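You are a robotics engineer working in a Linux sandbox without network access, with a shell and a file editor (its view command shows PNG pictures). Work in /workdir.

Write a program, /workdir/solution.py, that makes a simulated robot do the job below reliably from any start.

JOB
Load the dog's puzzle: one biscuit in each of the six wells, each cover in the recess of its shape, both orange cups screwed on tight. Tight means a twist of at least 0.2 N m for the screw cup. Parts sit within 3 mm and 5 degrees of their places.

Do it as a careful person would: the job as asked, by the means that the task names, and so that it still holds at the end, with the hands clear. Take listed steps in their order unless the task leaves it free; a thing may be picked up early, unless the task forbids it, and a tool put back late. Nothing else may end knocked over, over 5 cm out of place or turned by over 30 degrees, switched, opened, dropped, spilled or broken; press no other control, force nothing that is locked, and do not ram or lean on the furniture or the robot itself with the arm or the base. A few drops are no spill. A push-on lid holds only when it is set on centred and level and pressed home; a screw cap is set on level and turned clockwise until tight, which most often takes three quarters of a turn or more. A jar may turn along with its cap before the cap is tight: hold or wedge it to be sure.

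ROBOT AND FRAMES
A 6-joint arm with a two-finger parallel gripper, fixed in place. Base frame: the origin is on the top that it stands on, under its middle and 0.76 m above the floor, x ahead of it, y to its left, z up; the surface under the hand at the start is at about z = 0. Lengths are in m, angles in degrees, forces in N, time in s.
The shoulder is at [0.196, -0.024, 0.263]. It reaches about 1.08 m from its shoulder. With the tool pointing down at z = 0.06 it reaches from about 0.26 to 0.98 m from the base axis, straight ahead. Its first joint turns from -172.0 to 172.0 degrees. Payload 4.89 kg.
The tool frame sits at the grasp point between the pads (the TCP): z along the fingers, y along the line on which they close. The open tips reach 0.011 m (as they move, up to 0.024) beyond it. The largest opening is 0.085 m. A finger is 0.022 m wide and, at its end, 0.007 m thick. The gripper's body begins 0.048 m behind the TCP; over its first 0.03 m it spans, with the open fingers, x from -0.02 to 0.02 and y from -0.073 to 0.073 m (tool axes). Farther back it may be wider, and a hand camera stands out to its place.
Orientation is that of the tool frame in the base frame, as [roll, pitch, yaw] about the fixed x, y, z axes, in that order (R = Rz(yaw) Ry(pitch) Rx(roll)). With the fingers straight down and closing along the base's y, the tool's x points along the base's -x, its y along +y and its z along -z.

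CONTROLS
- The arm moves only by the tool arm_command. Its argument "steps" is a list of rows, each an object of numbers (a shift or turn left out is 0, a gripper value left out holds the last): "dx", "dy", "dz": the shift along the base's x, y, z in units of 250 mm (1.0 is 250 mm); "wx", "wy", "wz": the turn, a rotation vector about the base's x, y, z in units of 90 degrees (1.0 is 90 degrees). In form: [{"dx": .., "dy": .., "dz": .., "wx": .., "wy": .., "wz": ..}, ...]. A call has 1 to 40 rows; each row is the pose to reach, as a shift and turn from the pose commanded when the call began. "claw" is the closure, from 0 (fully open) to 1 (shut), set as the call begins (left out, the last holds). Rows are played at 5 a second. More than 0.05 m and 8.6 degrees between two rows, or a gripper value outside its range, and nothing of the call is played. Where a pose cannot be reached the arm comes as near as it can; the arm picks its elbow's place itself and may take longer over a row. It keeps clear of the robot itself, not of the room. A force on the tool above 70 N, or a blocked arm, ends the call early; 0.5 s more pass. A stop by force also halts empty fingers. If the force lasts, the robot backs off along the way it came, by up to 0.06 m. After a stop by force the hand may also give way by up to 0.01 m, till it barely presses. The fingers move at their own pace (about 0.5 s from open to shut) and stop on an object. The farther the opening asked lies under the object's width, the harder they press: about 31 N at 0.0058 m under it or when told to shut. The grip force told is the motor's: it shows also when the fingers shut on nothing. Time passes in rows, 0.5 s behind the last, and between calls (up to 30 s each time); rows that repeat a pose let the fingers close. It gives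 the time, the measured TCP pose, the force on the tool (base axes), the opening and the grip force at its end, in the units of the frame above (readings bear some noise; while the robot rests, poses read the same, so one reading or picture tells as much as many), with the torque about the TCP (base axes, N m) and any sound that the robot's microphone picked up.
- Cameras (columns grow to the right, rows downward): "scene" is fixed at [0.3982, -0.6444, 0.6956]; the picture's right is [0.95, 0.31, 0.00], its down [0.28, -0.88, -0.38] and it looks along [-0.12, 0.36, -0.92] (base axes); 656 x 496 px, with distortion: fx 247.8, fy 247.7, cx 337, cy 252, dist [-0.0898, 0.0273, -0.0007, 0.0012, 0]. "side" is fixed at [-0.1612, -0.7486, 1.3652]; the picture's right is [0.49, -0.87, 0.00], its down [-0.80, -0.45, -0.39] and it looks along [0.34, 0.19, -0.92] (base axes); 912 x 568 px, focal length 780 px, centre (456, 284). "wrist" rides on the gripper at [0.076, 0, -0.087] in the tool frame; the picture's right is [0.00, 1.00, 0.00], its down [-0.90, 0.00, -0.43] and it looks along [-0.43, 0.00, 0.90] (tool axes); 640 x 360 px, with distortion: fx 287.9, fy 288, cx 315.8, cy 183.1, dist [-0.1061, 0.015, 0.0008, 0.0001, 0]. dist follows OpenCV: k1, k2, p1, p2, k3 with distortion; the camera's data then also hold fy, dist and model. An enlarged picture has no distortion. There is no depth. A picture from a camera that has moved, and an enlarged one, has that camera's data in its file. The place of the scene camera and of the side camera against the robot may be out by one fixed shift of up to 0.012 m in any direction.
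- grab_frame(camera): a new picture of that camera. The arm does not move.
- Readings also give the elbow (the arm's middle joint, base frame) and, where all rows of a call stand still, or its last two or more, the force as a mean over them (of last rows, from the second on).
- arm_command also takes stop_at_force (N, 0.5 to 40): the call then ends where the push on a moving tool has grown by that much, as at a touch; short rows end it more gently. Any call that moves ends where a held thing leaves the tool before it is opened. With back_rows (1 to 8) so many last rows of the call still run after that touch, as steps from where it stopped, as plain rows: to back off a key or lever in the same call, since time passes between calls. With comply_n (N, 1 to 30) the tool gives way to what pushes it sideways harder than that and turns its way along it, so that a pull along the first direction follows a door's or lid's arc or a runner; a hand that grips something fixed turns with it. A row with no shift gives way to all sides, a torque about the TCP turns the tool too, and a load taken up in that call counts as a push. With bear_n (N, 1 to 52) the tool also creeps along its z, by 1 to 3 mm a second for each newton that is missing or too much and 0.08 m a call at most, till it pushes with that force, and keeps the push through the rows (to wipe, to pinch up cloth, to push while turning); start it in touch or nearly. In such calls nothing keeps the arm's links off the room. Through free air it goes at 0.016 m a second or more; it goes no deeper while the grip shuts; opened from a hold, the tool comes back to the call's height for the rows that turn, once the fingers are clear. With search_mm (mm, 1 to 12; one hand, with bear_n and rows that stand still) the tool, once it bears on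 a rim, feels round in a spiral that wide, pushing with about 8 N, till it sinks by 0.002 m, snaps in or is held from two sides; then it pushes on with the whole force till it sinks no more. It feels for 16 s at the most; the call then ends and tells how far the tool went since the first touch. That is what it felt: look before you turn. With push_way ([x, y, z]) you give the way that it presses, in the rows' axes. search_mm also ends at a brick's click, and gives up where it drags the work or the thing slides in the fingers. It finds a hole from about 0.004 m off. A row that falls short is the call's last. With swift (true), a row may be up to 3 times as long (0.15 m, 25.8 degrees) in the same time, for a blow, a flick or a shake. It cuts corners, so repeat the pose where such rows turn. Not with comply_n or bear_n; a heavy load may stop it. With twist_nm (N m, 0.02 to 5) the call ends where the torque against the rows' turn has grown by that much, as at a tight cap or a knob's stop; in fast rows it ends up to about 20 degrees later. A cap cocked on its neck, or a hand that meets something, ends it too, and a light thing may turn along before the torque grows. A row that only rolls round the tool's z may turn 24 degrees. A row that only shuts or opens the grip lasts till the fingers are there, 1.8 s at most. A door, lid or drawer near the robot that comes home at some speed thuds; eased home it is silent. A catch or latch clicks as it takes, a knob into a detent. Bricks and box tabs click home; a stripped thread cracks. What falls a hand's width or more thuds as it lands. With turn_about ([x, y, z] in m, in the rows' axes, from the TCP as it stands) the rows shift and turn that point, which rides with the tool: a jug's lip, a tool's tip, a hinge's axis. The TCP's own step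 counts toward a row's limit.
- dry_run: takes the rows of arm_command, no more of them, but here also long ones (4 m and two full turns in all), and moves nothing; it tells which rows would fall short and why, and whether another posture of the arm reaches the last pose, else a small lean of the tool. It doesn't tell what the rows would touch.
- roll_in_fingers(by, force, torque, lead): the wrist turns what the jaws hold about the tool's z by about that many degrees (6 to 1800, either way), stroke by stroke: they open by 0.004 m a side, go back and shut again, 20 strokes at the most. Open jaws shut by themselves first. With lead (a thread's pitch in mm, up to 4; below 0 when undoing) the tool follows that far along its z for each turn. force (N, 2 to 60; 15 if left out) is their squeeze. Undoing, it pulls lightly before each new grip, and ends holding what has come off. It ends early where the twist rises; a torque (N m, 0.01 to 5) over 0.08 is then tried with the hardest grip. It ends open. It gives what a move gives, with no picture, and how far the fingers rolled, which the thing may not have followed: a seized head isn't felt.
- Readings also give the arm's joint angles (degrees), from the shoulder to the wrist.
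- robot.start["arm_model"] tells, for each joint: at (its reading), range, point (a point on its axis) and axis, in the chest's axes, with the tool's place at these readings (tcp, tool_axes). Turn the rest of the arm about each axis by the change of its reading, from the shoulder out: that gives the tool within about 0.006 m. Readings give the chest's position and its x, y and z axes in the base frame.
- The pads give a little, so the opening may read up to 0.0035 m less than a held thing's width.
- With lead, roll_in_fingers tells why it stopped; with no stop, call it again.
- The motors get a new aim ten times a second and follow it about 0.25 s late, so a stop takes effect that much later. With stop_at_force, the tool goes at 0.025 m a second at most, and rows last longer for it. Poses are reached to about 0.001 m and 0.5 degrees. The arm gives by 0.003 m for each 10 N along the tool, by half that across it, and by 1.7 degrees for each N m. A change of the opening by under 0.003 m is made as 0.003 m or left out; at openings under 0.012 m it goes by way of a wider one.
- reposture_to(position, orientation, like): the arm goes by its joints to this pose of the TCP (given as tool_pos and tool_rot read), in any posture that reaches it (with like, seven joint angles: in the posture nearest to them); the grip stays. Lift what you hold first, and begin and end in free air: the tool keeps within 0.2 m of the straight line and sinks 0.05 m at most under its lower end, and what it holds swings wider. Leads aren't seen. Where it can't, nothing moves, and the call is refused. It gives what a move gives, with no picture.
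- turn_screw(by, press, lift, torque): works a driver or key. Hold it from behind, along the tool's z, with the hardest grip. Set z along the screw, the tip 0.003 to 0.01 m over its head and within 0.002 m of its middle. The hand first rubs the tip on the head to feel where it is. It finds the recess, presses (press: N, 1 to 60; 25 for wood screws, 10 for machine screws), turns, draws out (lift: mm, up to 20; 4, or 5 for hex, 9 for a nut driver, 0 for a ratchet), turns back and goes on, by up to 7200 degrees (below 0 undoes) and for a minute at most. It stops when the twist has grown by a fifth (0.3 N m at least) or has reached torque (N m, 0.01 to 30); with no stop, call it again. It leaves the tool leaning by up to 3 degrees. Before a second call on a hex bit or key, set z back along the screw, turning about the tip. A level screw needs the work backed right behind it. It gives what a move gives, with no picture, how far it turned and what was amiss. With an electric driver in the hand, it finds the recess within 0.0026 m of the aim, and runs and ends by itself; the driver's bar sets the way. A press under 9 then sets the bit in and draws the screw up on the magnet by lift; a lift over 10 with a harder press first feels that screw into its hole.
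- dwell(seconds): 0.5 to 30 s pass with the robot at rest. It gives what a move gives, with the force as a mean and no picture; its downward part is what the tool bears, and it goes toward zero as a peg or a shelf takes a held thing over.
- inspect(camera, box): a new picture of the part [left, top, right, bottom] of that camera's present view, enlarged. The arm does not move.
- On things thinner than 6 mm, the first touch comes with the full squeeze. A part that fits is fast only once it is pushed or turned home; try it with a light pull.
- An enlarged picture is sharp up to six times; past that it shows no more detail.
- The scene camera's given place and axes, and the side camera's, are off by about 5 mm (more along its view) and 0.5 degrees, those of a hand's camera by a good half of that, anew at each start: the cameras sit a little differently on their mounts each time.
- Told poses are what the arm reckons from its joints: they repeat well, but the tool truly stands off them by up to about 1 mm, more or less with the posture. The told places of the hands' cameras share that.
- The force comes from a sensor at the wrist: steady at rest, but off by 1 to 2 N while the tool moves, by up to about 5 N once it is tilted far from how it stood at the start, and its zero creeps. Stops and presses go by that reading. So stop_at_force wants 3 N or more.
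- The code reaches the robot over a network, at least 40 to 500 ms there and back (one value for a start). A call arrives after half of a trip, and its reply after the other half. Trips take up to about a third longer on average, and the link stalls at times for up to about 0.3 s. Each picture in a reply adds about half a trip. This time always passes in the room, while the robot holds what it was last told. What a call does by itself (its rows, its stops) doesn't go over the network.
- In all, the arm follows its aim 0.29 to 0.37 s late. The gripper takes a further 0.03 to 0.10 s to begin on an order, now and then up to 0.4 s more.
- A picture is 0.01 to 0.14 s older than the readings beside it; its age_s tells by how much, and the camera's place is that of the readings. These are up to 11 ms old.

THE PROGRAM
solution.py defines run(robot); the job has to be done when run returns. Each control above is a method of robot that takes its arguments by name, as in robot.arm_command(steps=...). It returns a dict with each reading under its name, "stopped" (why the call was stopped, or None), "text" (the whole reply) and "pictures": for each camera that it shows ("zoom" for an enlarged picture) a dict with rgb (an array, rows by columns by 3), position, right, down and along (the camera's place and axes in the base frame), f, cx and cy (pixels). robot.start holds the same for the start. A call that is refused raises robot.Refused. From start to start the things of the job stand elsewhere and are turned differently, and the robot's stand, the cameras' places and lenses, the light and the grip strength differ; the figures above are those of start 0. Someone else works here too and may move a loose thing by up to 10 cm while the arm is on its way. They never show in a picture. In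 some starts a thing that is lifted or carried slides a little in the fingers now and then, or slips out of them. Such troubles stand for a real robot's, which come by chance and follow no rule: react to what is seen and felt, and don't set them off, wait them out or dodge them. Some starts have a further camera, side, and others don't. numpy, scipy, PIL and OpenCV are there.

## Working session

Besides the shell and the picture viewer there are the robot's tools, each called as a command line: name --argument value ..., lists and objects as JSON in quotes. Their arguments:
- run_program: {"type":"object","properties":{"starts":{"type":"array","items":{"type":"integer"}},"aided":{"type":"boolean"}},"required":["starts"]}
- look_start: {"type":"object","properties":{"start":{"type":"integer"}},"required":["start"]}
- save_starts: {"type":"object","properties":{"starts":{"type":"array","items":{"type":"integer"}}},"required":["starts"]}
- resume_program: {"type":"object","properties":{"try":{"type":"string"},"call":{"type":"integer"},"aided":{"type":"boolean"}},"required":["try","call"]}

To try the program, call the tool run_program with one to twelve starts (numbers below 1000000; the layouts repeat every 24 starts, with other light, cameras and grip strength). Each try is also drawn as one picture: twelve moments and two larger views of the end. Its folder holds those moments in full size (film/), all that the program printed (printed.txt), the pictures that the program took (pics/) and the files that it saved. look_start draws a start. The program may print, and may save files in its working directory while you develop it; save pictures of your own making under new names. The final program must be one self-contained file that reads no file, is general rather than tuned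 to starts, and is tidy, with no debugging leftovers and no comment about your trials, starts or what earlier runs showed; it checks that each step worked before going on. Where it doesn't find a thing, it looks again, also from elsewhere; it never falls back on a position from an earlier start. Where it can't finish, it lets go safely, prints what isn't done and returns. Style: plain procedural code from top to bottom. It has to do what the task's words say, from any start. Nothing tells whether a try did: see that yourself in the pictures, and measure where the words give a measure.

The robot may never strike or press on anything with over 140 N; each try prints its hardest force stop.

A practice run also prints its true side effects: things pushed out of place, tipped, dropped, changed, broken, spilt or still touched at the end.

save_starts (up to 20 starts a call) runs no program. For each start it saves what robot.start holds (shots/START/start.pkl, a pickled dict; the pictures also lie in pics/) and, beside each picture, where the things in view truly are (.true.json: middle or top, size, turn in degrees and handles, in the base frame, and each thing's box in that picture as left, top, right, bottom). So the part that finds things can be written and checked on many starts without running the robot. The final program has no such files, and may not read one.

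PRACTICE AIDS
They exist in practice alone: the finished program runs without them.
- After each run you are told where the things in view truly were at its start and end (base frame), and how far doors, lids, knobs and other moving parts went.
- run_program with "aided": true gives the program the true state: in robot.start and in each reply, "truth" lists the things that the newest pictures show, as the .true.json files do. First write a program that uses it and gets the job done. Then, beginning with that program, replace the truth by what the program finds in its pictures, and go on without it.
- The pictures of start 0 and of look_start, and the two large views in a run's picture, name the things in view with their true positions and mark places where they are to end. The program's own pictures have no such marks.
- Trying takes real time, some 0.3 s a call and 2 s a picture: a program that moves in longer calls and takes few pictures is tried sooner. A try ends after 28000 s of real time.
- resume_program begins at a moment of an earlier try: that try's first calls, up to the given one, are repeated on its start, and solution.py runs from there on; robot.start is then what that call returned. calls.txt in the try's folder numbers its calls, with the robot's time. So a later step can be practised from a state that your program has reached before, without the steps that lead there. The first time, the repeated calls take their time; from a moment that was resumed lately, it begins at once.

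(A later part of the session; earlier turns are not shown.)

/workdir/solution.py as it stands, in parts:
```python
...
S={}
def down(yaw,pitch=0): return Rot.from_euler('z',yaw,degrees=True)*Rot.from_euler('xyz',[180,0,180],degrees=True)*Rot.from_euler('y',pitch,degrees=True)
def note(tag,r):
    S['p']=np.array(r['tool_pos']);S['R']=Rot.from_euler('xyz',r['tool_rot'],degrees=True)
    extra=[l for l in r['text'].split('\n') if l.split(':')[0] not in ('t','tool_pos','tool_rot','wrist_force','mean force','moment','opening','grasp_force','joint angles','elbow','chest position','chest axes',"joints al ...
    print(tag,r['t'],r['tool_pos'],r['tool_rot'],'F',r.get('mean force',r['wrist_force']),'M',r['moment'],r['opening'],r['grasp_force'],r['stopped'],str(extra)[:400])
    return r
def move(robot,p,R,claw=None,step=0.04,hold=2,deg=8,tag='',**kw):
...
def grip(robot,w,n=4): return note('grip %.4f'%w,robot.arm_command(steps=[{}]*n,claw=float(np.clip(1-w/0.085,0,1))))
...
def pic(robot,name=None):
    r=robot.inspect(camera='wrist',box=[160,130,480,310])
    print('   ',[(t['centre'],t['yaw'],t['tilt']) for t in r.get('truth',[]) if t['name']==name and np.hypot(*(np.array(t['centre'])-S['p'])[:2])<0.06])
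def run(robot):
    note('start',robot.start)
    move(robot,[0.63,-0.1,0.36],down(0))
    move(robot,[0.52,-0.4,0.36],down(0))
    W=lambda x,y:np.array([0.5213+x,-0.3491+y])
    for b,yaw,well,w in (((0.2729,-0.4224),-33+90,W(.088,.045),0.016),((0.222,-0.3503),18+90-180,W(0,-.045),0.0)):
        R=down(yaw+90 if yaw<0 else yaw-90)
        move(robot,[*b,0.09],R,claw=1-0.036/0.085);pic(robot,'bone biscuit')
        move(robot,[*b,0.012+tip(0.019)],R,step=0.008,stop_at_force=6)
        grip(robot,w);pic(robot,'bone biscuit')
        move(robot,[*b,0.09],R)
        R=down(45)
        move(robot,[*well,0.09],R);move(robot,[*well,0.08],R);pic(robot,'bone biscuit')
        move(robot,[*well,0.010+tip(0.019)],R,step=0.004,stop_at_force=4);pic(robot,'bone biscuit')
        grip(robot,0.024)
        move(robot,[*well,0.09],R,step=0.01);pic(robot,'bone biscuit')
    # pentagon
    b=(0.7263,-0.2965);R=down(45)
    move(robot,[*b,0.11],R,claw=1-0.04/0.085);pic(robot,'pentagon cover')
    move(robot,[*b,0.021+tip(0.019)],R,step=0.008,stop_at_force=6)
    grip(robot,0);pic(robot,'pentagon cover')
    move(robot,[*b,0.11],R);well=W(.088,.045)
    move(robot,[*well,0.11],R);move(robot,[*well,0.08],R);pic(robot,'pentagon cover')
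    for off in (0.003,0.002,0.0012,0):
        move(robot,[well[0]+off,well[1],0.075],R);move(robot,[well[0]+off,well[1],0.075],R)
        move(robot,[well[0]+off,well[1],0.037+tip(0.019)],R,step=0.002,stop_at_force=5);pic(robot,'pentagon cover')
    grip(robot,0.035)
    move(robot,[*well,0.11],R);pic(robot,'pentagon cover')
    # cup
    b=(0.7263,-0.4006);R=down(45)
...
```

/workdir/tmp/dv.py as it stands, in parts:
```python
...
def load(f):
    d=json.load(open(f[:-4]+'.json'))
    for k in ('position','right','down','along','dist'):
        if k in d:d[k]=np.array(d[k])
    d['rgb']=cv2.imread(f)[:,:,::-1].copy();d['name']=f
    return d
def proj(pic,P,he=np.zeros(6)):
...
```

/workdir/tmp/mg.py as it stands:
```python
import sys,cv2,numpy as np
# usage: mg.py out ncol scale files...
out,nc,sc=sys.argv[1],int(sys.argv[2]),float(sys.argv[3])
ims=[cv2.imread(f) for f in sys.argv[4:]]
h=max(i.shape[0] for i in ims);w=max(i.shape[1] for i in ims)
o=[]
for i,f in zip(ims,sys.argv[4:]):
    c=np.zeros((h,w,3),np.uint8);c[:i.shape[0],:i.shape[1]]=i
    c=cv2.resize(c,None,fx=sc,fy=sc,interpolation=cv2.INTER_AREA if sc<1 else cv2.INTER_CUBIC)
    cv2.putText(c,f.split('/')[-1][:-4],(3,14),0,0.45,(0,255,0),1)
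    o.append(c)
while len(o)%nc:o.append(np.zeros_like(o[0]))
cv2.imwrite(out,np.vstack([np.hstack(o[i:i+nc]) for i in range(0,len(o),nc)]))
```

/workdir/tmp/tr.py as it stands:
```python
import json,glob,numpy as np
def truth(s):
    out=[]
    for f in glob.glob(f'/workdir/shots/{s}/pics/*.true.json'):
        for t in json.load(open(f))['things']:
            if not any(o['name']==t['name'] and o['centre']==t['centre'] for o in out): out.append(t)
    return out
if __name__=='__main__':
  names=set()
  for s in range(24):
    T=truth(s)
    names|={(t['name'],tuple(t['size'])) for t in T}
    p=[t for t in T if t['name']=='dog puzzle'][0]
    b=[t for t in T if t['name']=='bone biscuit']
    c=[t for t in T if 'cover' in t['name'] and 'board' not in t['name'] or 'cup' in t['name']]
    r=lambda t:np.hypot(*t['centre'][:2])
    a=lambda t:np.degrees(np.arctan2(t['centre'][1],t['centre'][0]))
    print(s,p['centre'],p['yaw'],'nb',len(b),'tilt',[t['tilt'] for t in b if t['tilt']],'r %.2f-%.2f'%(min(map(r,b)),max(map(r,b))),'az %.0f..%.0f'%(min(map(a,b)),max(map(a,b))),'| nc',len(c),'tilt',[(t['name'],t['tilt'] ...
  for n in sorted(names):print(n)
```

```bash
cd /workdir/runs/006_start9 && sed -n 4,68p printed.txt | sed 's/ None \[\]//' | cut -c1-260; cd pics;  python3 /workdir/tmp/mg.py /workdir/tmp/a.png 5 0.6 $(ls *zoom.png); cat ../calls.txt | wc -l
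```

```text
[ 0.2729 -0.4224  0.09  ] 8.1 [0.2734, -0.4222, 0.0898] [-180.0, -0.4, 147.1] F [-0.44, -0.84, 0.03] M [0.06, -0.05, 0.01] 0.036 0.1
    [([0.272, -0.423, 0.016], 147.0, 0)]
[ 0.2729 -0.4224  0.0364] 12.2 [0.2728, -0.4219, 0.0366] [-179.8, 0.0, 147.1] F [-0.39, -1.01, 0.2] M [0.19, -0.04, 0.02] 0.036 0.1
grip 0.0160 14.2 [0.2727, -0.422, 0.0366] [179.8, 0.3, 147.1] F [-0.32, -1.0, 0.58] M [0.2, -0.09, 0.01] 0.0189 9.5
    [([0.273, -0.421, 0.017], 148.0, 1)]
[ 0.2729 -0.4224  0.09  ] 16.4 [0.273, -0.4227, 0.09] [-179.8, 0.0, 146.6] F [-0.35, -0.41, -0.01] M [0.13, -0.07, 0.0] 0.0189 9.1
[ 0.6093 -0.3041  0.09  ] 19.8 [0.6091, -0.3039, 0.0898] [179.9, 0.1, -135.0] F [0.16, -0.29, -0.02] M [0.06, -0.12, 0.0] 0.0189 8.4
[ 0.6093 -0.3041  0.08  ] 21.4 [0.6086, -0.3039, 0.0805] [-179.7, -0.1, -135.0] F [-0.13, -1.1, 0.15] M [0.22, -0.01, 0.01] 0.0189 8.7
    [([0.608, -0.303, 0.06], -134.0, 1)]
[ 0.6093 -0.3041  0.0344] 25.1 [0.6093, -0.3043, 0.0444] [179.9, 0.1, -135.0] F [-0.4, -0.1, 0.6] M [0.02, -0.03, 0.01] 0.0189 9.2 stopped in row 12: the force on the tool changed by as much as was asked; the commanded pose now lies on the row's line, as far a
    [([0.609, -0.304, 0.024], -134.0, 1)]
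grip 0.0240 27.6 [0.6093, -0.3044, 0.0446] [179.8, 0.0, -135.0] F [0.14, -0.31, 0.52] M [-0.03, 0.04, 0.0] 0.0234 0.0
[ 0.6093 -0.3041  0.09  ] 30.0 [0.6098, -0.3042, 0.09] [179.8, 0.1, -135.0] F [0.27, -0.89, -0.26] M [0.16, 0.07, -0.01] 0.0241 0.1
    [([0.61, -0.308, 0.015], -129.0, 0)]
[ 0.222  -0.3503  0.09  ] 33.9 [0.2221, -0.35, 0.0901] [-179.9, -0.2, -161.8] F [-0.88, -0.74, -0.02] M [0.07, 0.0, 0.01] 0.036 0.1
    [([0.221, -0.351, 0.016], 18.0, 0)]
[ 0.222  -0.3503  0.0364] 37.9 [0.2221, -0.3504, 0.0363] [-179.9, -0.2, -161.8] F [-0.17, -0.41, 0.13] M [0.08, -0.04, 0.01] 0.036 0.0
grip 0.0000 40.0 [0.2221, -0.3504, 0.0363] [-179.9, -0.2, -162.3] F [-0.33, -0.32, -0.04] M [0.04, -0.11, 0.01] 0.0178 43.3
    [([0.222, -0.35, 0.017], 18.0, 2)]
[ 0.222  -0.3503  0.09  ] 42.2 [0.2221, -0.3505, 0.09] [179.8, 0.3, -161.9] F [-0.65, -0.18, -0.48] M [0.11, -0.1, -0.01] 0.0178 43.2
[ 0.5213 -0.3941  0.09  ] 45.3 [0.5211, -0.3942, 0.0899] [-180.0, 0.0, -135.0] F [-0.06, -0.79, 0.36] M [0.1, -0.18, 0.02] 0.0178 42.6
[ 0.5213 -0.3941  0.08  ] 46.9 [0.5211, -0.3943, 0.0803] [-180.0, -0.1, -135.0] F [0.2, -0.56, 0.28] M [0.06, 0.05, 0.01] 0.0178 43.2
    [([0.52, -0.394, 0.061], 45.0, 2)]
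[ 0.5213 -0.3941  0.0344] 49.7 [0.5211, -0.3945, 0.062] [-179.9, -0.1, -134.9] F [-1.3, -0.7, 1.1] M [0.09, -0.2, 0.03] 0.0178 43.1 stopped in row 7: the force on the tool changed by as much as was asked; the commanded pose now lies on the row's line, as far a
    [([0.521, -0.395, 0.043], 45.0, 2)]
grip 0.0240 56.8 [0.5212, -0.3945, 0.0622] [-179.9, -0.2, -135.0] F [0.88, -3.22, 0.41] M [0.01, -0.1, 0.0] 0.0203 0.0
[ 0.5213 -0.3941  0.09  ] 58.8 [0.521, -0.3932, 0.0895] [180.0, -0.1, -135.0] F [-0.33, -0.83, -0.15] M [0.18, -0.03, 0.01] 0.0234 0.0
    [([0.519, -0.394, 0.015], 42.0, 0)]
[ 0.7263 -0.2965  0.11  ] 62.0 [0.7267, -0.296, 0.1101] [-180.0, 0.2, -135.0] F [0.27, -0.69, 0.24] M [0.18, -0.07, -0.01] 0.0395 0.1
    [([0.725, -0.294, 0.026], 0.0, 0)]
[ 0.7263 -0.2965  0.0454] 66.5 [0.7266, -0.2973, 0.0455] [-180.0, 0.2, -135.0] F [-0.13, -0.86, 0.37] M [0.11, -0.03, 0.02] 0.0395 0.2
grip 0.0000 68.5 [0.7266, -0.2973, 0.0456] [-180.0, 0.2, -135.0] F [0.04, -0.87, 0.69] M [0.11, 0.0, 0.02] 0.0171 42.8
    [([0.725, -0.295, 0.026], 0.0, 0)]
[ 0.7263 -0.2965  0.11  ] 70.8 [0.726, -0.2962, 0.1099] [-180.0, -0.2, -135.0] F [-0.31, -0.44, -0.12] M [0.07, 0.02, -0.01] 0.0171 43.0
[ 0.6093 -0.3041  0.11  ] 72.8 [0.6094, -0.3045, 0.1099] [-180.0, -0.2, -135.0] F [-0.83, -0.63, 0.06] M [0.14, 0.02, 0.0] 0.0171 42.6
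[ 0.6093 -0.3041  0.08  ] 74.4 [0.609, -0.3037, 0.0798] [-179.8, 0.3, -135.0] F [-0.22, -0.95, 0.16] M [0.13, -0.06, 0.0] 0.0171 43.4
    [([0.608, -0.301, 0.06], 0.0, 0)]
[ 0.6123 -0.3041  0.075 ] 76.5 [0.6125, -0.3044, 0.075] [-180.0, -0.2, -135.0] F [-0.4, -0.77, 0.52] M [0.06, -0.1, 0.01] 0.0171 42.7
[ 0.6123 -0.3041  0.075 ] 78.1 [0.6124, -0.3044, 0.0751] [-180.0, -0.2, -135.0] F [-0.53, -0.67, 0.79] M [0.08, -0.09, 0.0] 0.0171 43.1
[ 0.6123 -0.3041  0.0614] 80.0 [0.6123, -0.3041, 0.0713] [-179.8, 0.3, -135.0] F [0.3, -1.3, 1.3] M [0.13, 0.0, 0.01] 0.0171 42.9 stopped in row 5: the force on the tool changed by as much as was asked; the commanded pose now lies on the row's line, as far alo
    [([0.611, -0.301, 0.051], 0.0, 0)]
[ 0.6113 -0.3041  0.075 ] 82.0 [0.6115, -0.3033, 0.0747] [179.5, 0.0, -135.0] F [-0.44, -0.57, -0.28] M [0.12, -0.08, 0.0] 0.0171 42.4
[ 0.6113 -0.3041  0.075 ] 83.6 [0.6109, -0.3047, 0.0755] [-180.0, -0.2, -135.0] F [-0.33, 0.13, 0.1] M [0.0, -0.04, -0.01] 0.0171 43.2
[ 0.6113 -0.3041  0.0614] 85.5 [0.6106, -0.3045, 0.0708] [-179.9, 0.0, -134.9] F [-1.0, -0.1, 0.4] M [0.11, 0.01, 0.02] 0.0171 43.1 stopped in row 5: the force on the tool changed by as much as was asked; the commanded pose now lies on the row's line, as far a
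    [([0.609, -0.302, 0.051], 0.0, 0)]
[ 0.6105 -0.3041  0.075 ] 87.6 [0.611, -0.3046, 0.0751] [-179.8, 0.0, -135.0] F [-0.14, -0.44, -0.23] M [0.09, -0.04, 0.0] 0.0171 43.4
[ 0.6105 -0.3041  0.075 ] 89.2 [0.6104, -0.3036, 0.0748] [-179.8, 0.0, -135.0] F [-0.34, -0.6, 0.23] M [0.1, -0.05, 0.0] 0.0171 42.4
[ 0.6105 -0.3041  0.0614] 91.2 [0.6103, -0.304, 0.0704] [179.7, 0.1, -135.0] F [-1.2, -0.4, 0.6] M [0.12, -0.02, -0.02] 0.0171 42.8 stopped in row 6: the force on the tool changed by as much as was asked; the commanded pose now lies on the row's line, as far a
    [([0.609, -0.301, 0.05], 0.0, 0)]
[ 0.6093 -0.3041  0.075 ] 93.3 [0.6094, -0.3042, 0.0747] [-179.8, -0.1, -135.0] F [-0.17, -0.54, -0.47] M [0.11, -0.02, -0.01] 0.0171 42.6
[ 0.6093 -0.3041  0.075 ] 95.0 [0.6094, -0.3042, 0.0747] [-179.8, -0.1, -135.0] F [-0.04, -0.49, -0.71] M [0.1, -0.01, -0.01] 0.0171 43.1
[ 0.6093 -0.3041  0.0614] 97.4 [0.6095, -0.3043, 0.0645] [179.7, 0.1, -135.0] F [-0.1, -0.9, 0.4] M [0.11, -0.02, 0.0] 0.0171 42.8 stopped in row 8: the force on the tool changed by as much as was asked; the commanded pose now lies on the row's line, as far al
    [([0.608, -0.301, 0.045], 0.0, 0)]
grip 0.0350 99.9 [0.6095, -0.3043, 0.0645] [179.7, 0.1, -135.0] F [0.12, -0.87, 0.11] M [0.12, 0.01, 0.01] 0.0347 0.0
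[ 0.6093 -0.3041  0.11  ] 101.7 [0.6097, -0.3043, 0.1101] [179.9, 0.1, -135.0] F [-0.05, -1.05, 0.37] M [0.19, 0.06, 0.0] 0.0347 0.0
    [([0.608, -0.301, 0.045], 0.0, 0)]
[ 0.7263 -0.4006  0.11  ] 104.3 [0.7254, -0.4003, 0.1099] [-179.9, -0.2, -135.0] F [0.11, -1.09, 0.1] M [0.12, -0.13, 0.01] 0.0763 0.2
    [([0.725, -0.402, 0.022], 0.0, 0)]
[ 0.7263 -0.4006  0.0363] 109.1 [0.7265, -0.4004, 0.0363] [-179.9, -0.2, -135.0] F [0.09, -1.26, -0.36] M [0.19, -0.03, 0.01] 0.0763 0.0
grip 0.0000 111.2 [0.7269, -0.4007, 0.0366] [180.0, -0.2, -135.0] F [-0.26, -1.1, 0.23] M [0.18, -0.08, 0.01] 0.0588 42.7
    [([0.725, -0.402, 0.022], 0.0, 0)]
[ 0.7263 -0.4006  0.11  ] 113.5 [0.7257, -0.4006, 0.11] [-179.9, 0.3, -135.0] F [-0.58, -0.72, -0.49] M [0.11, -0.05, -0.02] 0.0588 42.7
[ 0.5213 -0.3941  0.11  ] 116.0 [0.5219, -0.394, 0.1098] [179.9, 0.2, -90.1] F [-0.94, -0.81, 0.17] M [0.14, -0.06, -0.02] 0.0588 42.8
[ 0.5213 -0.3941  0.085 ] 117.6 [0.5205, -0.3939, 0.0853] [-179.9, -0.2, -90.1] F [-0.25, -1.09, -0.01] M [0.12, -0.06, 0.0] 0.0588 42.5
    [([0.52, -0.395, 0.07], 45.0, 0)]
92
```

View /workdir/tmp/a.png

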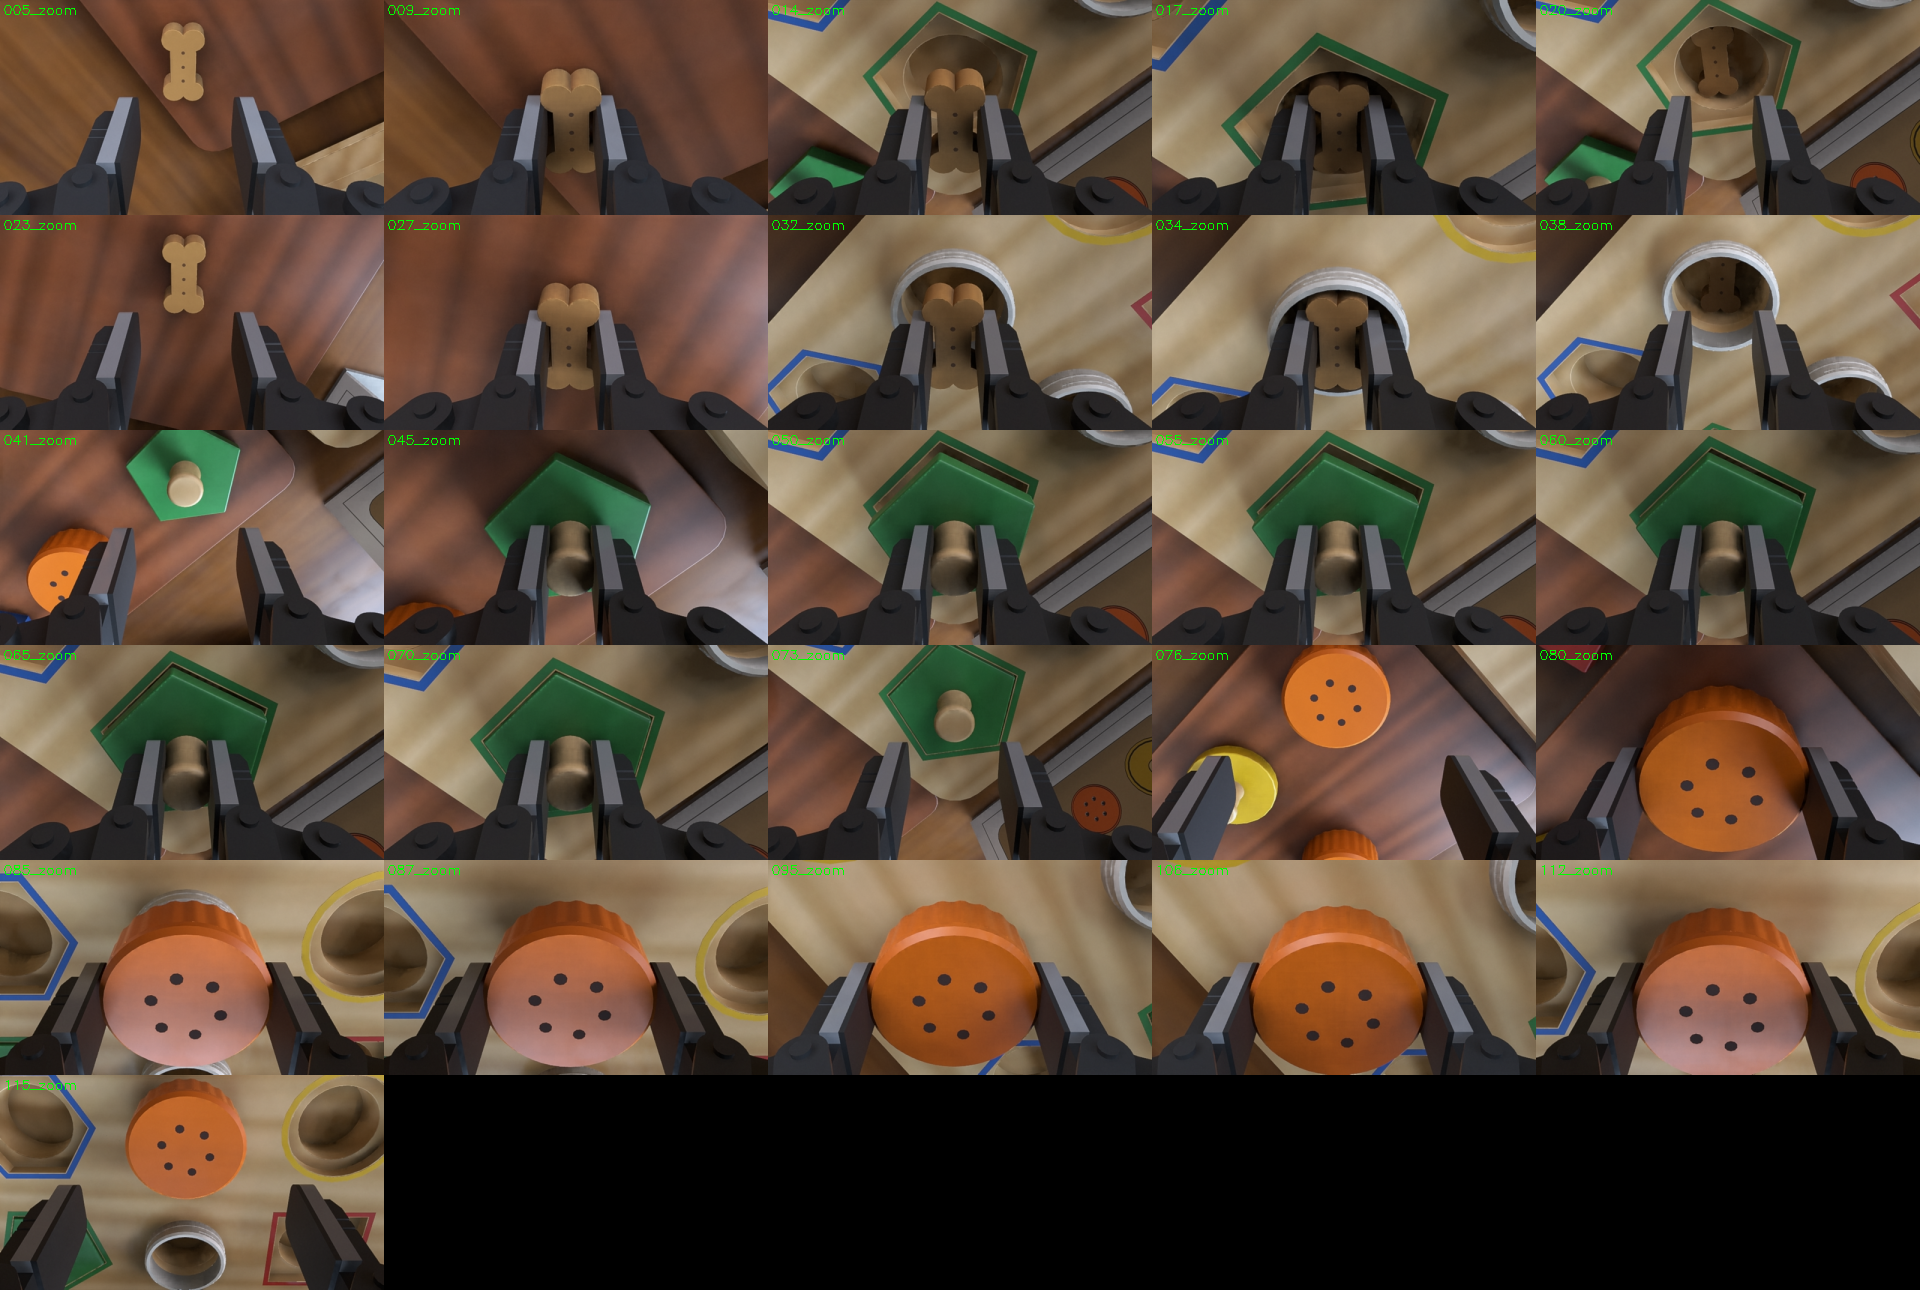

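```bash
cd /workdir/runs/006_start9 && sed -n 69,74p printed.txt | sed 's/ None \[\]//' | cut -c1-700; sed -n '66,92p' calls.txt | tr '\n' ';'
cd /workdir && python3 - <<'E'
s=open('solution.py').read()
s=s[:s.index('def run(robot)')]+'''
def run(robot):
    note('start',robot.start)
    well=np.array([0.5213,-0.3941])
    for k in range(3):
        move(robot,[*well,0.0615],down(90),claw=1-0.07/0.085);move(robot,[*well,0.0615],down(90))
        grip(robot,0)
        for j in range(5):
            r=move(robot,S['p'],down(90-(j+1)*24),deg=3,hold=2,tag='turn',twist_nm=0.3,bear_n=5)
            if r['stopped']:break
        pic(robot,'screw cup')
        if r['stopped']:
            print(r['text'])
            break
        grip(robot,0.07)
    note('dwell',robot.dwell(seconds=0.5))
    for k in range(6):
        move(robot,S['p'],Rot.from_euler('z',-0.5,degrees=True)*S['R'],tag='more',hold=3)
        if abs(robot.dwell(seconds=0.5)['moment'][2])>0.5:break
    pic(robot,'screw cup');grip(robot,0.075)
    move(robot,[*well,0.12],S['R']);pic(robot,'screw cup')
'''
open('solution.py','w').write(s)
E
```

```text
[ 0.5213 -0.3941  0.05  ] 120.7 [0.521, -0.3947, 0.0728] [-179.9, -0.2, -90.1] F [-0.2, -0.6, 1.3] M [0.15, -0.04, 0.0] 0.0588 42.1 stopped in row 8: the force on the tool changed by as much as was asked; the commanded pose now lies on the row's line, as far along as the tool got ["stopped in row 8: the force on the tool changed by as much as was asked; the commanded pose now lies on the row's line, as far along as the tool got"]
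    [([0.52, -0.396, 0.058], 45.0, 0)]
turn[ 0.521  -0.3947  0.0728] 123.4 [0.5216, -0.3938, 0.0688] [-180.0, -0.1, -113.5] F [-1.34, -0.06, 1.45] M [0.12, -0.09, 0.02] 0.0588 42.3
turn[ 0.5216 -0.3938  0.0688] 125.8 [0.5221, -0.3941, 0.0685] [-180.0, 0.0, -138.1] F [-1.04, 0.06, 4.41] M [0.06, -0.1, 0.04] 0.0588 42.3
turn[ 0.5221 -0.3941  0.0685] 128.0 [0.522, -0.3946, 0.0681] [-179.9, 0.0, -161.9] F [0.51, -2.2, 4.85] M [0.11, -0.07, 0.05] 0.0588 42.7
turn[ 0.522  -0.3946  0.0681] 130.4 [0.5223, -0.3951, 0.068] [-179.9, 0.1, 173.8] F [-0.05, -2.77, 4.29] M [0.17, -0.11, 0.05] 0.0588 42.5
66 117.6 s arm_command;67 118.0 s inspect;68 120.7 s arm_command;69 121.0 s inspect;70 123.4 s arm_command;71 125.8 s arm_command;72 128.0 s arm_command;73 130.4 s arm_command;74 132.8 s arm_command;75 133.2 s inspect;76 135.8 s arm_command;77 140.4 s arm_command;78 142.5 s arm_command;79 144.7 s arm_command;80 147.1 s arm_command;81 149.3 s arm_command;82 151.8 s arm_command;83 154.2 s arm_command;84 154.5 s inspect;85 157.2 s arm_command;86 161.8 s arm_command;87 163.8 s arm_command;88 165.1 s dwell;89 165.4 s inspect;90 167.6 s arm_command;91 169.3 s arm_command;92 169.7 s inspect;
```

resume_program --try "006_start9" --call 90 --aided true

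```text
start 9: the program ran to its end; ended at 255 s after 39 calls; force stops 0; side effects: none; picture: runs/007_start9/film.png
truly, at the start (base frame, m): dog puzzle middle [0.52, -0.35, 0.024], turned 0.0 degrees; bone biscuit middle [0.059, -0.406, 0.006], turned 120.0 degrees; bone biscuit middle [0.15, -0.387, 0.016], turned -41.0 degrees; bone biscuit middle [0.272, -0.423, 0.016], turned 147.0 degrees; bone biscuit middle [0.125, -0.28, 0.016], turned 18.0 degrees; bone biscuit middle [0.107, -0.492, 0.006], turned 103.0 degrees; bone biscuit middle [0.221, -0.351, 0.016], turned 18.0 degrees; square cover middle [0.713, -0.492, 0.016], turned 9.0 degrees; pentagon cover middle [0.725, -0.294, 0.026], turned 0.0 degrees; round cover middle [0.825, -0.402, 0.026], turned 0.0 degrees; hexagon cover middle [0.925, -0.298, 0.026], turned 0.0 degrees; screw cup middle [0.725, -0.402, 0.022], turned 0.0 degrees; screw cup middle [0.825, -0.298, 0.022], turned 0.0 degrees; leaflet middle [0.467, -0.125, 0.133], turned 2.0 degrees; pepper mill middle [0.522, 0.054, 0.09], turned 104.0 degrees; pillar candle middle [0.608, 0.085, 0.067], turned 0.0 degrees
truly, at the end (base frame, m): dog puzzle middle [0.521, -0.349, 0.024], turned 0.0 degrees; bone biscuit middle [0.059, -0.406, 0.006], turned 120.0 degrees; bone biscuit middle [0.15, -0.387, 0.016], turned -41.0 degrees; bone biscuit middle [0.61, -0.307, 0.015], turned -129.0 degrees; bone biscuit middle [0.125, -0.28, 0.016], turned 18.0 degrees; bone biscuit middle [0.107, -0.492, 0.006], turned 103.0 degrees; bone biscuit middle [0.52, -0.393, 0.015], turned 42.0 degrees; square cover middle [0.713, -0.492, 0.016], turned 9.0 degrees; pentagon cover middle [0.608, -0.301, 0.045], turned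 0.0 degrees; round cover middle [0.825, -0.402, 0.026], turned 0.0 degrees; hexagon cover middle [0.925, -0.298, 0.026], turned 0.0 degrees; screw cup middle [0.521, -0.394, 0.048], turned -158.0 degrees; screw cup middle [0.825, -0.298, 0.022], turned 0.0 degrees; leaflet middle [0.467, -0.125, 0.133], turned 2.0 degrees; cover board middle [0.825, -0.35, 0.005], turned 0.0 degrees; biscuit board middle [0.215, -0.35, 0.005], turned 0.0 degrees
942, 0.0612] [180.0, -0.2, -90.3] F [-0.15, -0.97, 0.02] M [0.11, 0.0, -0.01] 0.07 0.1 None []
grip 0.0000 226.0 [0.5214, -0.3942, 0.0616] [-179.9, -0.1, -90.2] F [-0.17, -0.93, 0.39] M [0.15, -0.06, -0.01] 0.0588 42.9 None []
turn[ 0.5214 -0.3942  0.0616] 229.0 [0.5215, -0.3943, 0.0614] [-179.9, -0.1, -113.8] F [-1.11, 0.41, 5.37] M [0.15, -0.03, 0.03] 0.0588 42.3 None []
turn[ 0.5215 -0.3943  0.0614] 232.2 [0.5216, -0.3944, 0.0611] [-179.9, 0.0, -137.9] F [-0.27, -1.65, 4.91] M [-0.06, -0.13, 0.01] 0.0588 42.7 None []
turn[ 0.5216 -0.3944  0.0611] 236.6 [0.5216, -0.3944, 0.0608] [-179.7, 0.1, -161.6] F [-0.4, -1.49, 4.98] M [-0.17, -0.15, 0.18] 0.0588 42.5 None []
turn[ 0.5216 -0.3944  0.0608] 239.0 [0.5214, -0.3945, 0.0607] [-179.7, 0.3, -173.8] F [0.0, -0.9, 1.1] M [0.08, -0.1, 0.0] 0.0588 42.2 stopped in row 6: the torque grew by the amount asked; the commanded pose is now the measured one ['stopped in row 6: the torque grew by the amount asked; the commanded pose is now the measured one']
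    [([0.521, -0.394, 0.048], -158.0, 0)]
t: 239.0
tool_pos: [0.5214, -0.3945, 0.0607]
tool_rot: [-179.7, 0.3, -173.8]
wrist_force: [0.0, -0.9, 1.1]
moment: [0.08, -0.1, 0.0]
opening: 0.0588
grasp_force: 42.2
joint angles: [-53.3, 35.5, 0.0, 106.1, 142.0, 89.9, -59.5]
elbow: [0.2131, -0.1942, 0.6091]
joints allow a turn about the tool's z of: [230.0, -110.0]
chest position: [0.0001, 0.0001, 0.2629]
chest axes: [[1.0, 0.0, 0.0], [0.0, 1.0, 0.0], [0.0, 0.0, 1.0]]
stopped in row 6: the torque grew by the amount asked; the commanded pose is now the measured one
dwell 240.9 [0.5214, -0.3944, 0.0607] [-179.4, 0.3, -173.8] F [-0.22, -0.39, 0.61] M [0.04, -0.09, -0.03] 0.0588 42.5 None []
more[ 0.5214 -0.3944  0.0607] 242.7 [0.5215, -0.3944, 0.0607] [-179.3, 0.2, -173.9] F [-0.85, 0.32, 0.69] M [-0.43, -0.2, 0.34] 0.0588 42.9 None []
more[ 0.5215 -0.3944  0.0607] 245.8 [0.5215, -0.3943, 0.0607] [-179.1, 0.1, -174.1] F [-0.31, -0.11, 0.57] M [-0.04, -0.01, 0.43] 0.0588 42.9 None []
more[ 0.5215 -0.3943  0.0607] 249.0 [0.5214, -0.3943, 0.0606] [-179.0, 0.2, -174.1] F [-0.45, 0.55, 0.41] M [-0.3, 0.13, 0.55] 0.0588 42.5 None []
    [([0.521, -0.394, 0.048], -158.0, 0)]
grip 0.0750 252.9 [0.5216, -0.3944, 0.0607] [-179.6, 0.2, -175.1] F [-0.8, -0.44, 0.46] M [0.12, -0.17, 0.0] 0.0749 0.0 None []
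[ 0.5213 -0.3941  0.12  ] 254.7 [0.5216, -0.3941, 0.1198] [-179.5, 0.2, -175.1] F [-0.59, -0.45, 0.58] M [0.12, -0.09, 0.0] 0.0749 0.0 None []
    [([0.521, -0.394, 0.048], -158.0, 0)]
```

```bash
cd /workdir/runs/007_start9 && head -24 printed.txt | sed 's/ None \[\]//' | cut -c1-200
```

```text
start 167.6 [0.5217, -0.394, 0.062] [180.0, -0.2, -89.7] F [-0.42, -1.16, 0.32] M [0.14, -0.02, -0.01] 0.0749 0.0
[ 0.5213 -0.3941  0.0615] 169.1 [0.521, -0.3942, 0.0612] [180.0, -0.2, -89.7] F [-0.63, -1.09, 0.05] M [0.16, -0.13, -0.01] 0.0707 0.0
[ 0.5213 -0.3941  0.0615] 170.7 [0.5211, -0.3943, 0.0611] [179.8, 0.3, -90.2] F [-0.9, -1.03, -0.26] M [0.13, -0.14, -0.01] 0.0707 0.0
grip 0.0000 172.8 [0.521, -0.3944, 0.0615] [179.8, 0.2, -90.2] F [-0.8, -0.87, 0.27] M [0.08, -0.14, -0.02] 0.0588 42.4
turn[ 0.521  -0.3944  0.0615] 175.8 [0.5212, -0.3944, 0.0612] [179.9, 0.1, -113.8] F [-1.13, 0.06, 5.01] M [0.35, 0.06, 0.04] 0.0588 42.7
turn[ 0.5212 -0.3944  0.0612] 179.0 [0.5214, -0.3944, 0.0609] [179.9, -0.1, -138.4] F [-0.47, -0.25, 5.1] M [0.28, 0.0, 0.01] 0.0588 42.9
turn[ 0.5214 -0.3944  0.0609] 182.1 [0.5214, -0.3946, 0.0607] [179.9, -0.1, -161.9] F [-0.68, -0.74, 5.52] M [0.7, 0.31, 0.05] 0.0588 42.1
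turn[ 0.5214 -0.3946  0.0607] 185.3 [0.5212, -0.395, 0.0605] [179.8, 0.1, 174.1] F [-0.82, -2.0, 3.98] M [0.6, 0.01, 0.03] 0.0588 42.3
turn[ 0.5212 -0.395   0.0605] 188.4 [0.5213, -0.395, 0.06] [-179.7, 0.0, 150.2] F [-1.04, -1.03, 4.15] M [0.04, 0.0, 0.02] 0.0588 43.0
    [([0.52, -0.394, 0.05], 45.0, 0)]
grip 0.0700 191.3 [0.5213, -0.3948, 0.0587] [-179.2, -0.2, 150.2] F [-0.49, -0.22, 0.88] M [0.06, -0.11, -0.01] 0.0707 0.0
[ 0.5213 -0.3941  0.0615] 195.7 [0.5209, -0.3937, 0.0613] [179.7, 0.3, -90.0] F [-0.01, -0.31, 0.03] M [0.05, -0.01, 0.0] 0.0707 0.0
[ 0.5213 -0.3941  0.0615] 197.3 [0.5214, -0.3947, 0.0614] [-179.6, 0.0, -90.0] F [0.05, -0.77, 0.66] M [0.07, -0.03, 0.0] 0.0707 0.1
grip 0.0000 199.3 [0.5212, -0.3945, 0.0617] [-179.7, 0.0, -90.0] F [-2.24, -1.46, 0.94] M [0.09, 0.06, 0.01] 0.0588 42.9
turn[ 0.5212 -0.3945  0.0617] 202.5 [0.5213, -0.3945, 0.0614] [-179.9, 0.0, -114.3] F [-5.52, -0.02, 5.29] M [-0.13, -0.57, 0.04] 0.0588 42.5
turn[ 0.5213 -0.3945  0.0614] 205.5 [0.5213, -0.3946, 0.0611] [180.0, 0.0, -138.0] F [-4.89, 0.3, 4.65] M [-0.18, -0.19, 0.02] 0.0588 42.7
turn[ 0.5213 -0.3946  0.0611] 208.7 [0.5214, -0.3945, 0.0608] [-179.9, -0.1, -161.8] F [-4.0, -0.6, 5.46] M [0.16, -0.06, 0.02] 0.0588 42.8
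turn[ 0.5214 -0.3945  0.0608] 211.9 [0.5214, -0.3946, 0.0605] [-179.9, 0.0, 174.0] F [-3.7, -0.41, 5.03] M [0.08, 0.12, 0.0] 0.0588 43.2
turn[ 0.5214 -0.3946  0.0605] 215.2 [0.5214, -0.3946, 0.0601] [180.0, -0.1, 149.9] F [-3.71, -0.74, 3.99] M [-0.27, 0.13, -0.07] 0.0588 42.9
    [([0.521, -0.394, 0.049], -75.0, 0)]
grip 0.0700 217.7 [0.5219, -0.3942, 0.0589] [179.5, 0.2, 149.8] F [-0.82, -1.32, 1.12] M [0.21, -0.07, -0.01] 0.07 0.0
[ 0.5213 -0.3941  0.0615] 222.4 [0.5211, -0.3942, 0.0613] [180.0, -0.2, -89.8] F [-0.37, -1.03, -0.03] M [0.12, -0.04, 0.0] 0.07 0.2
[ 0.5213 -0.3941  0.0615] 223.9 [0.5211, -0.3942, 0.0612] [180.0, -0.2, -90.3] F [-0.15, -0.97, 0.02] M [0.11, 0.0, -0.01] 0.07 0.1
grip 0.0000 226.0 [0.5214, -0.3942, 0.0616] [-179.9, -0.1, -90.2] F [-0.17, -0.93, 0.39] M [0.15, -0.06, -0.01] 0.0588 42.9
```

```bash
cd /workdir
cd tmp && cat > m7.py <<'E'
from dv import *
from tr import truth
import pickle
def fk(m,q):
    R=np.eye(3);t=np.zeros(3);pts=[];ax=[]
    for i in range(7):
        p=np.array(m['point'][i])+[0,0,.263];a=np.array(m['axis'][i])
        pts.append(R@p+t);ax.append(R@a)
        Ri=Rot.from_rotvec(a*np.radians(q[i]-m['at'][i])).as_matrix()
        t=t+R@(p-Ri@p);R=R@Ri
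    return R@(np.array(m['tcp'])+[0,0,.263])+t,R@np.array(m['tool_axes']).T,np.array(pts),np.array(ax)
o=[]
for s,cam in ((13,'scene'),(13,'side'),(23,'side'),(15,'side')):
    st=pickle.load(open(f'../shots/{s}/start.pkl','rb'));pic=st['pictures'][cam];im=pic['rgb'].copy();m=st['arm_model']
    def line(P):
        P=np.array(P,float);Q=np.vstack([np.linspace(P[i],P[(i+1)%len(P)],22) for i in range(len(P))])
        for u in proj(pic,Q):
            if abs(u).max()<2000:cv2.circle(im,(int(u[0]*16),int(u[1]*16)),16,(0,255,0),-1,16,4)
    for t in truth(s):
        if t['name']=='leaflet':
            R=Rot.from_euler('z',t['yaw'],degrees=True);c=np.array(t['centre'])*[1,1,0]
            F=R.apply([[-.21,-.0965,0],[.21,-.0965,0],[.21,.035,.265],[-.21,.035,.265]])+c;line(F);print(s,F.round(3).tolist())
    p,R,pts,ax=fk(m,m['at'])
    line([pts[1],pts[3]+0.131*ax[1]]);line([pts[3],pts[4]]);line([pts[4],pts[5]])
    print([t['centre'] for t in truth(s) if 'bone' in t['name']])
    o.append(cv2.resize(im,(800,int(800*im.shape[0]/im.shape[1])))[:498])
cv2.imwrite('a.png',np.vstack([np.hstack(o[:2]),np.hstack(o[2:])])[:,:,::-1])
E
python3 m7.py
```

```text
13 [[0.182, -0.176, 0.0], [0.599, -0.227, 0.0], [0.615, -0.097, 0.265], [0.198, -0.046, 0.265]]
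[[0.05, -0.314, 0.006], [0.155, -0.316, 0.016], [0.259, -0.454, 0.014], [0.096, -0.4, 0.016], [0.041, -0.412, 0.006], [0.338, -0.394, 0.016]]
13 [[0.182, -0.176, 0.0], [0.599, -0.227, 0.0], [0.615, -0.097, 0.265], [0.198, -0.046, 0.265]]
[[0.05, -0.314, 0.006], [0.155, -0.316, 0.016], [0.259, -0.454, 0.014], [0.096, -0.4, 0.016], [0.041, -0.412, 0.006], [0.338, -0.394, 0.016]]
23 [[0.229, -0.159, 0.0], [0.647, -0.203, 0.0], [0.661, -0.072, 0.265], [0.243, -0.028, 0.265]]
[[0.174, -0.287, 0.016], [0.191, -0.458, 0.013], [0.076, -0.412, 0.011], [0.095, -0.279, 0.016], [0.294, -0.335, 0.016], [0.232, -0.308, 0.016]]
15 [[0.321, 0.072, 0.0], [0.633, 0.353, 0.0], [0.545, 0.451, 0.265], [0.233, 0.169, 0.265]]
[[0.376, -0.105, 0.016], [0.524, -0.168, 0.006], [0.506, -0.096, 0.016], [0.373, -0.232, 0.016], [0.48, -0.008, 0.016], [0.313, -0.181, 0.016]]
```

View /workdir/tmp/a.png

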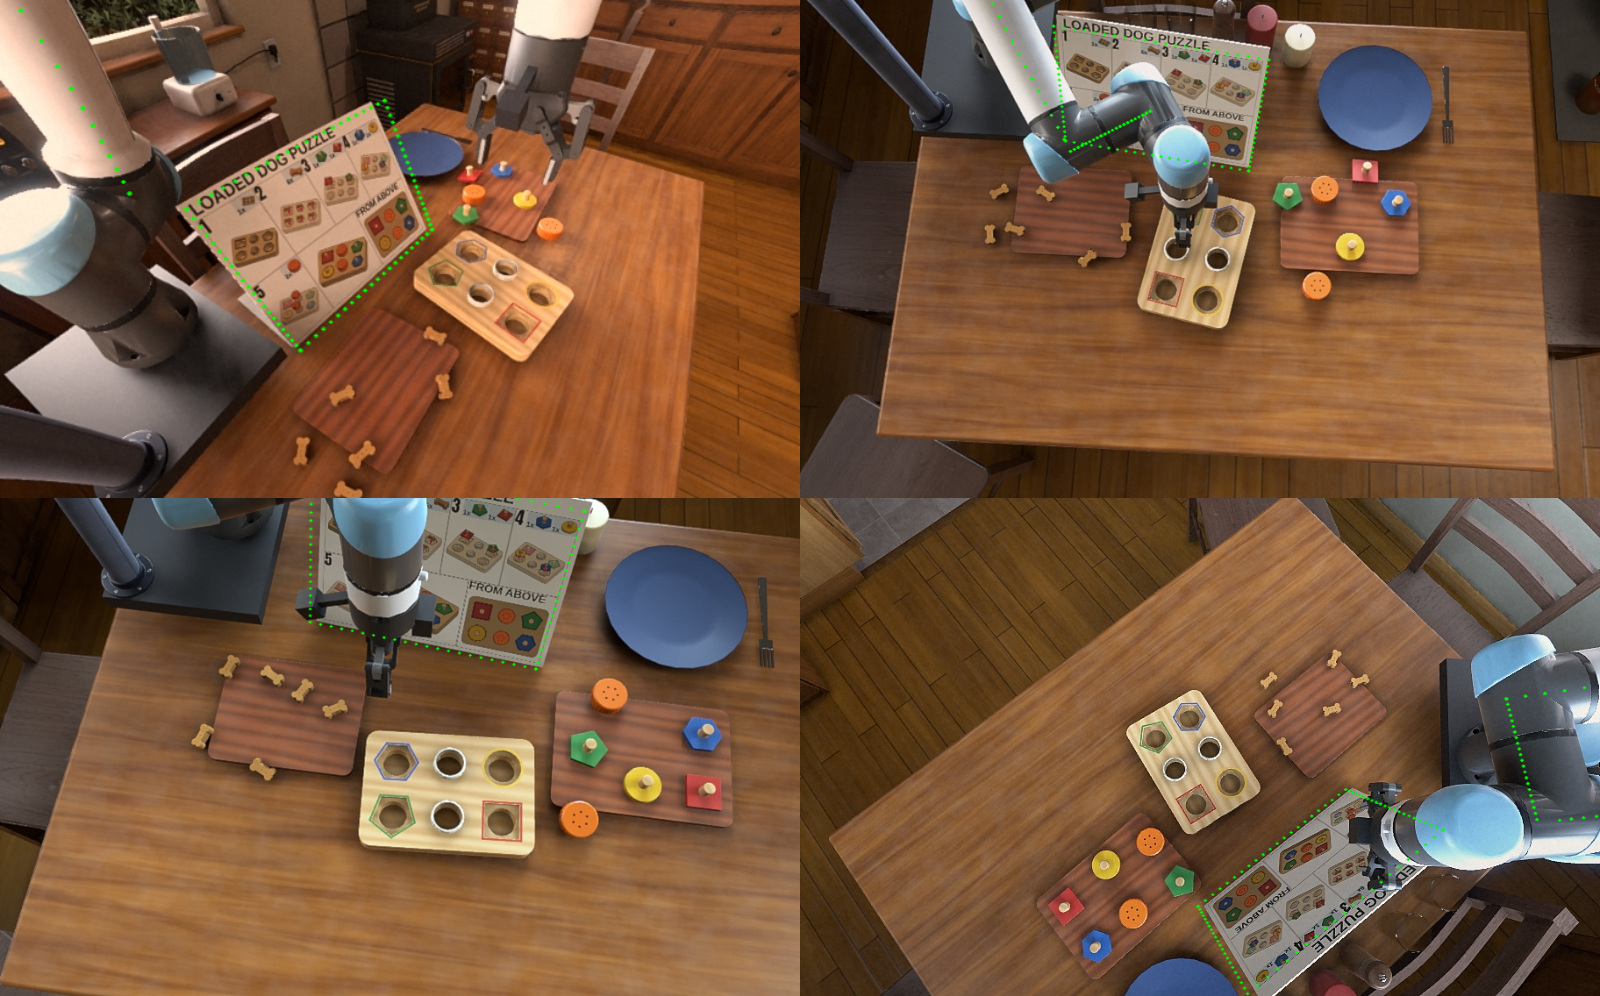

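```bash
cd /workdir && python3 - <<'E'
s=open('solution.py').read()
s=s[:s.index('def run(robot)')]+'''
def run(robot):
    note('start',robot.start)
    move(robot,[0.47,-0.42,0.36],down(0))
    for q1 in (-75,-82,-86,-90,-94,-98,-104,-110,-117):
        a=np.radians(q1);p=np.array([0.06,0,0.25])+0.42*np.array([np.cos(a),np.sin(a),0])+0.1335*np.array([-np.sin(a),np.cos(a),0])
        r=move(robot,p,down(-30),step=0.01 if q1<-75 else 0.04)
        g=robot.grab_frame(camera='scene')
        print(r['joint angles'],[(t['centre'],t['yaw'],t['tilt']) for t in g['truth'] if t['name']=='leaflet'])
    for p,R in (([0.0,0.3,0.3],down(90)),([1.0,0.0,0.03],down(0)),([0.2,-0.1,0.03],down(0)),([0.05,-0.25,0.03],down(-90)),([0.05,-0.25,0.03],down(0))):
        d=(np.array(p)-S['p'])/0.25; w=(R*S['R'].inv()).as_rotvec(degrees=True)/90
        r=robot.dry_run(steps=[dict(dx=d[0],dy=d[1],dz=d[2],wx=w[0],wy=w[1],wz=w[2])])
        print({k:v for k,v in r.items() if k not in('truth',)})
'''
open('solution.py','w').write(s)
E
```

```text
(no output)
```

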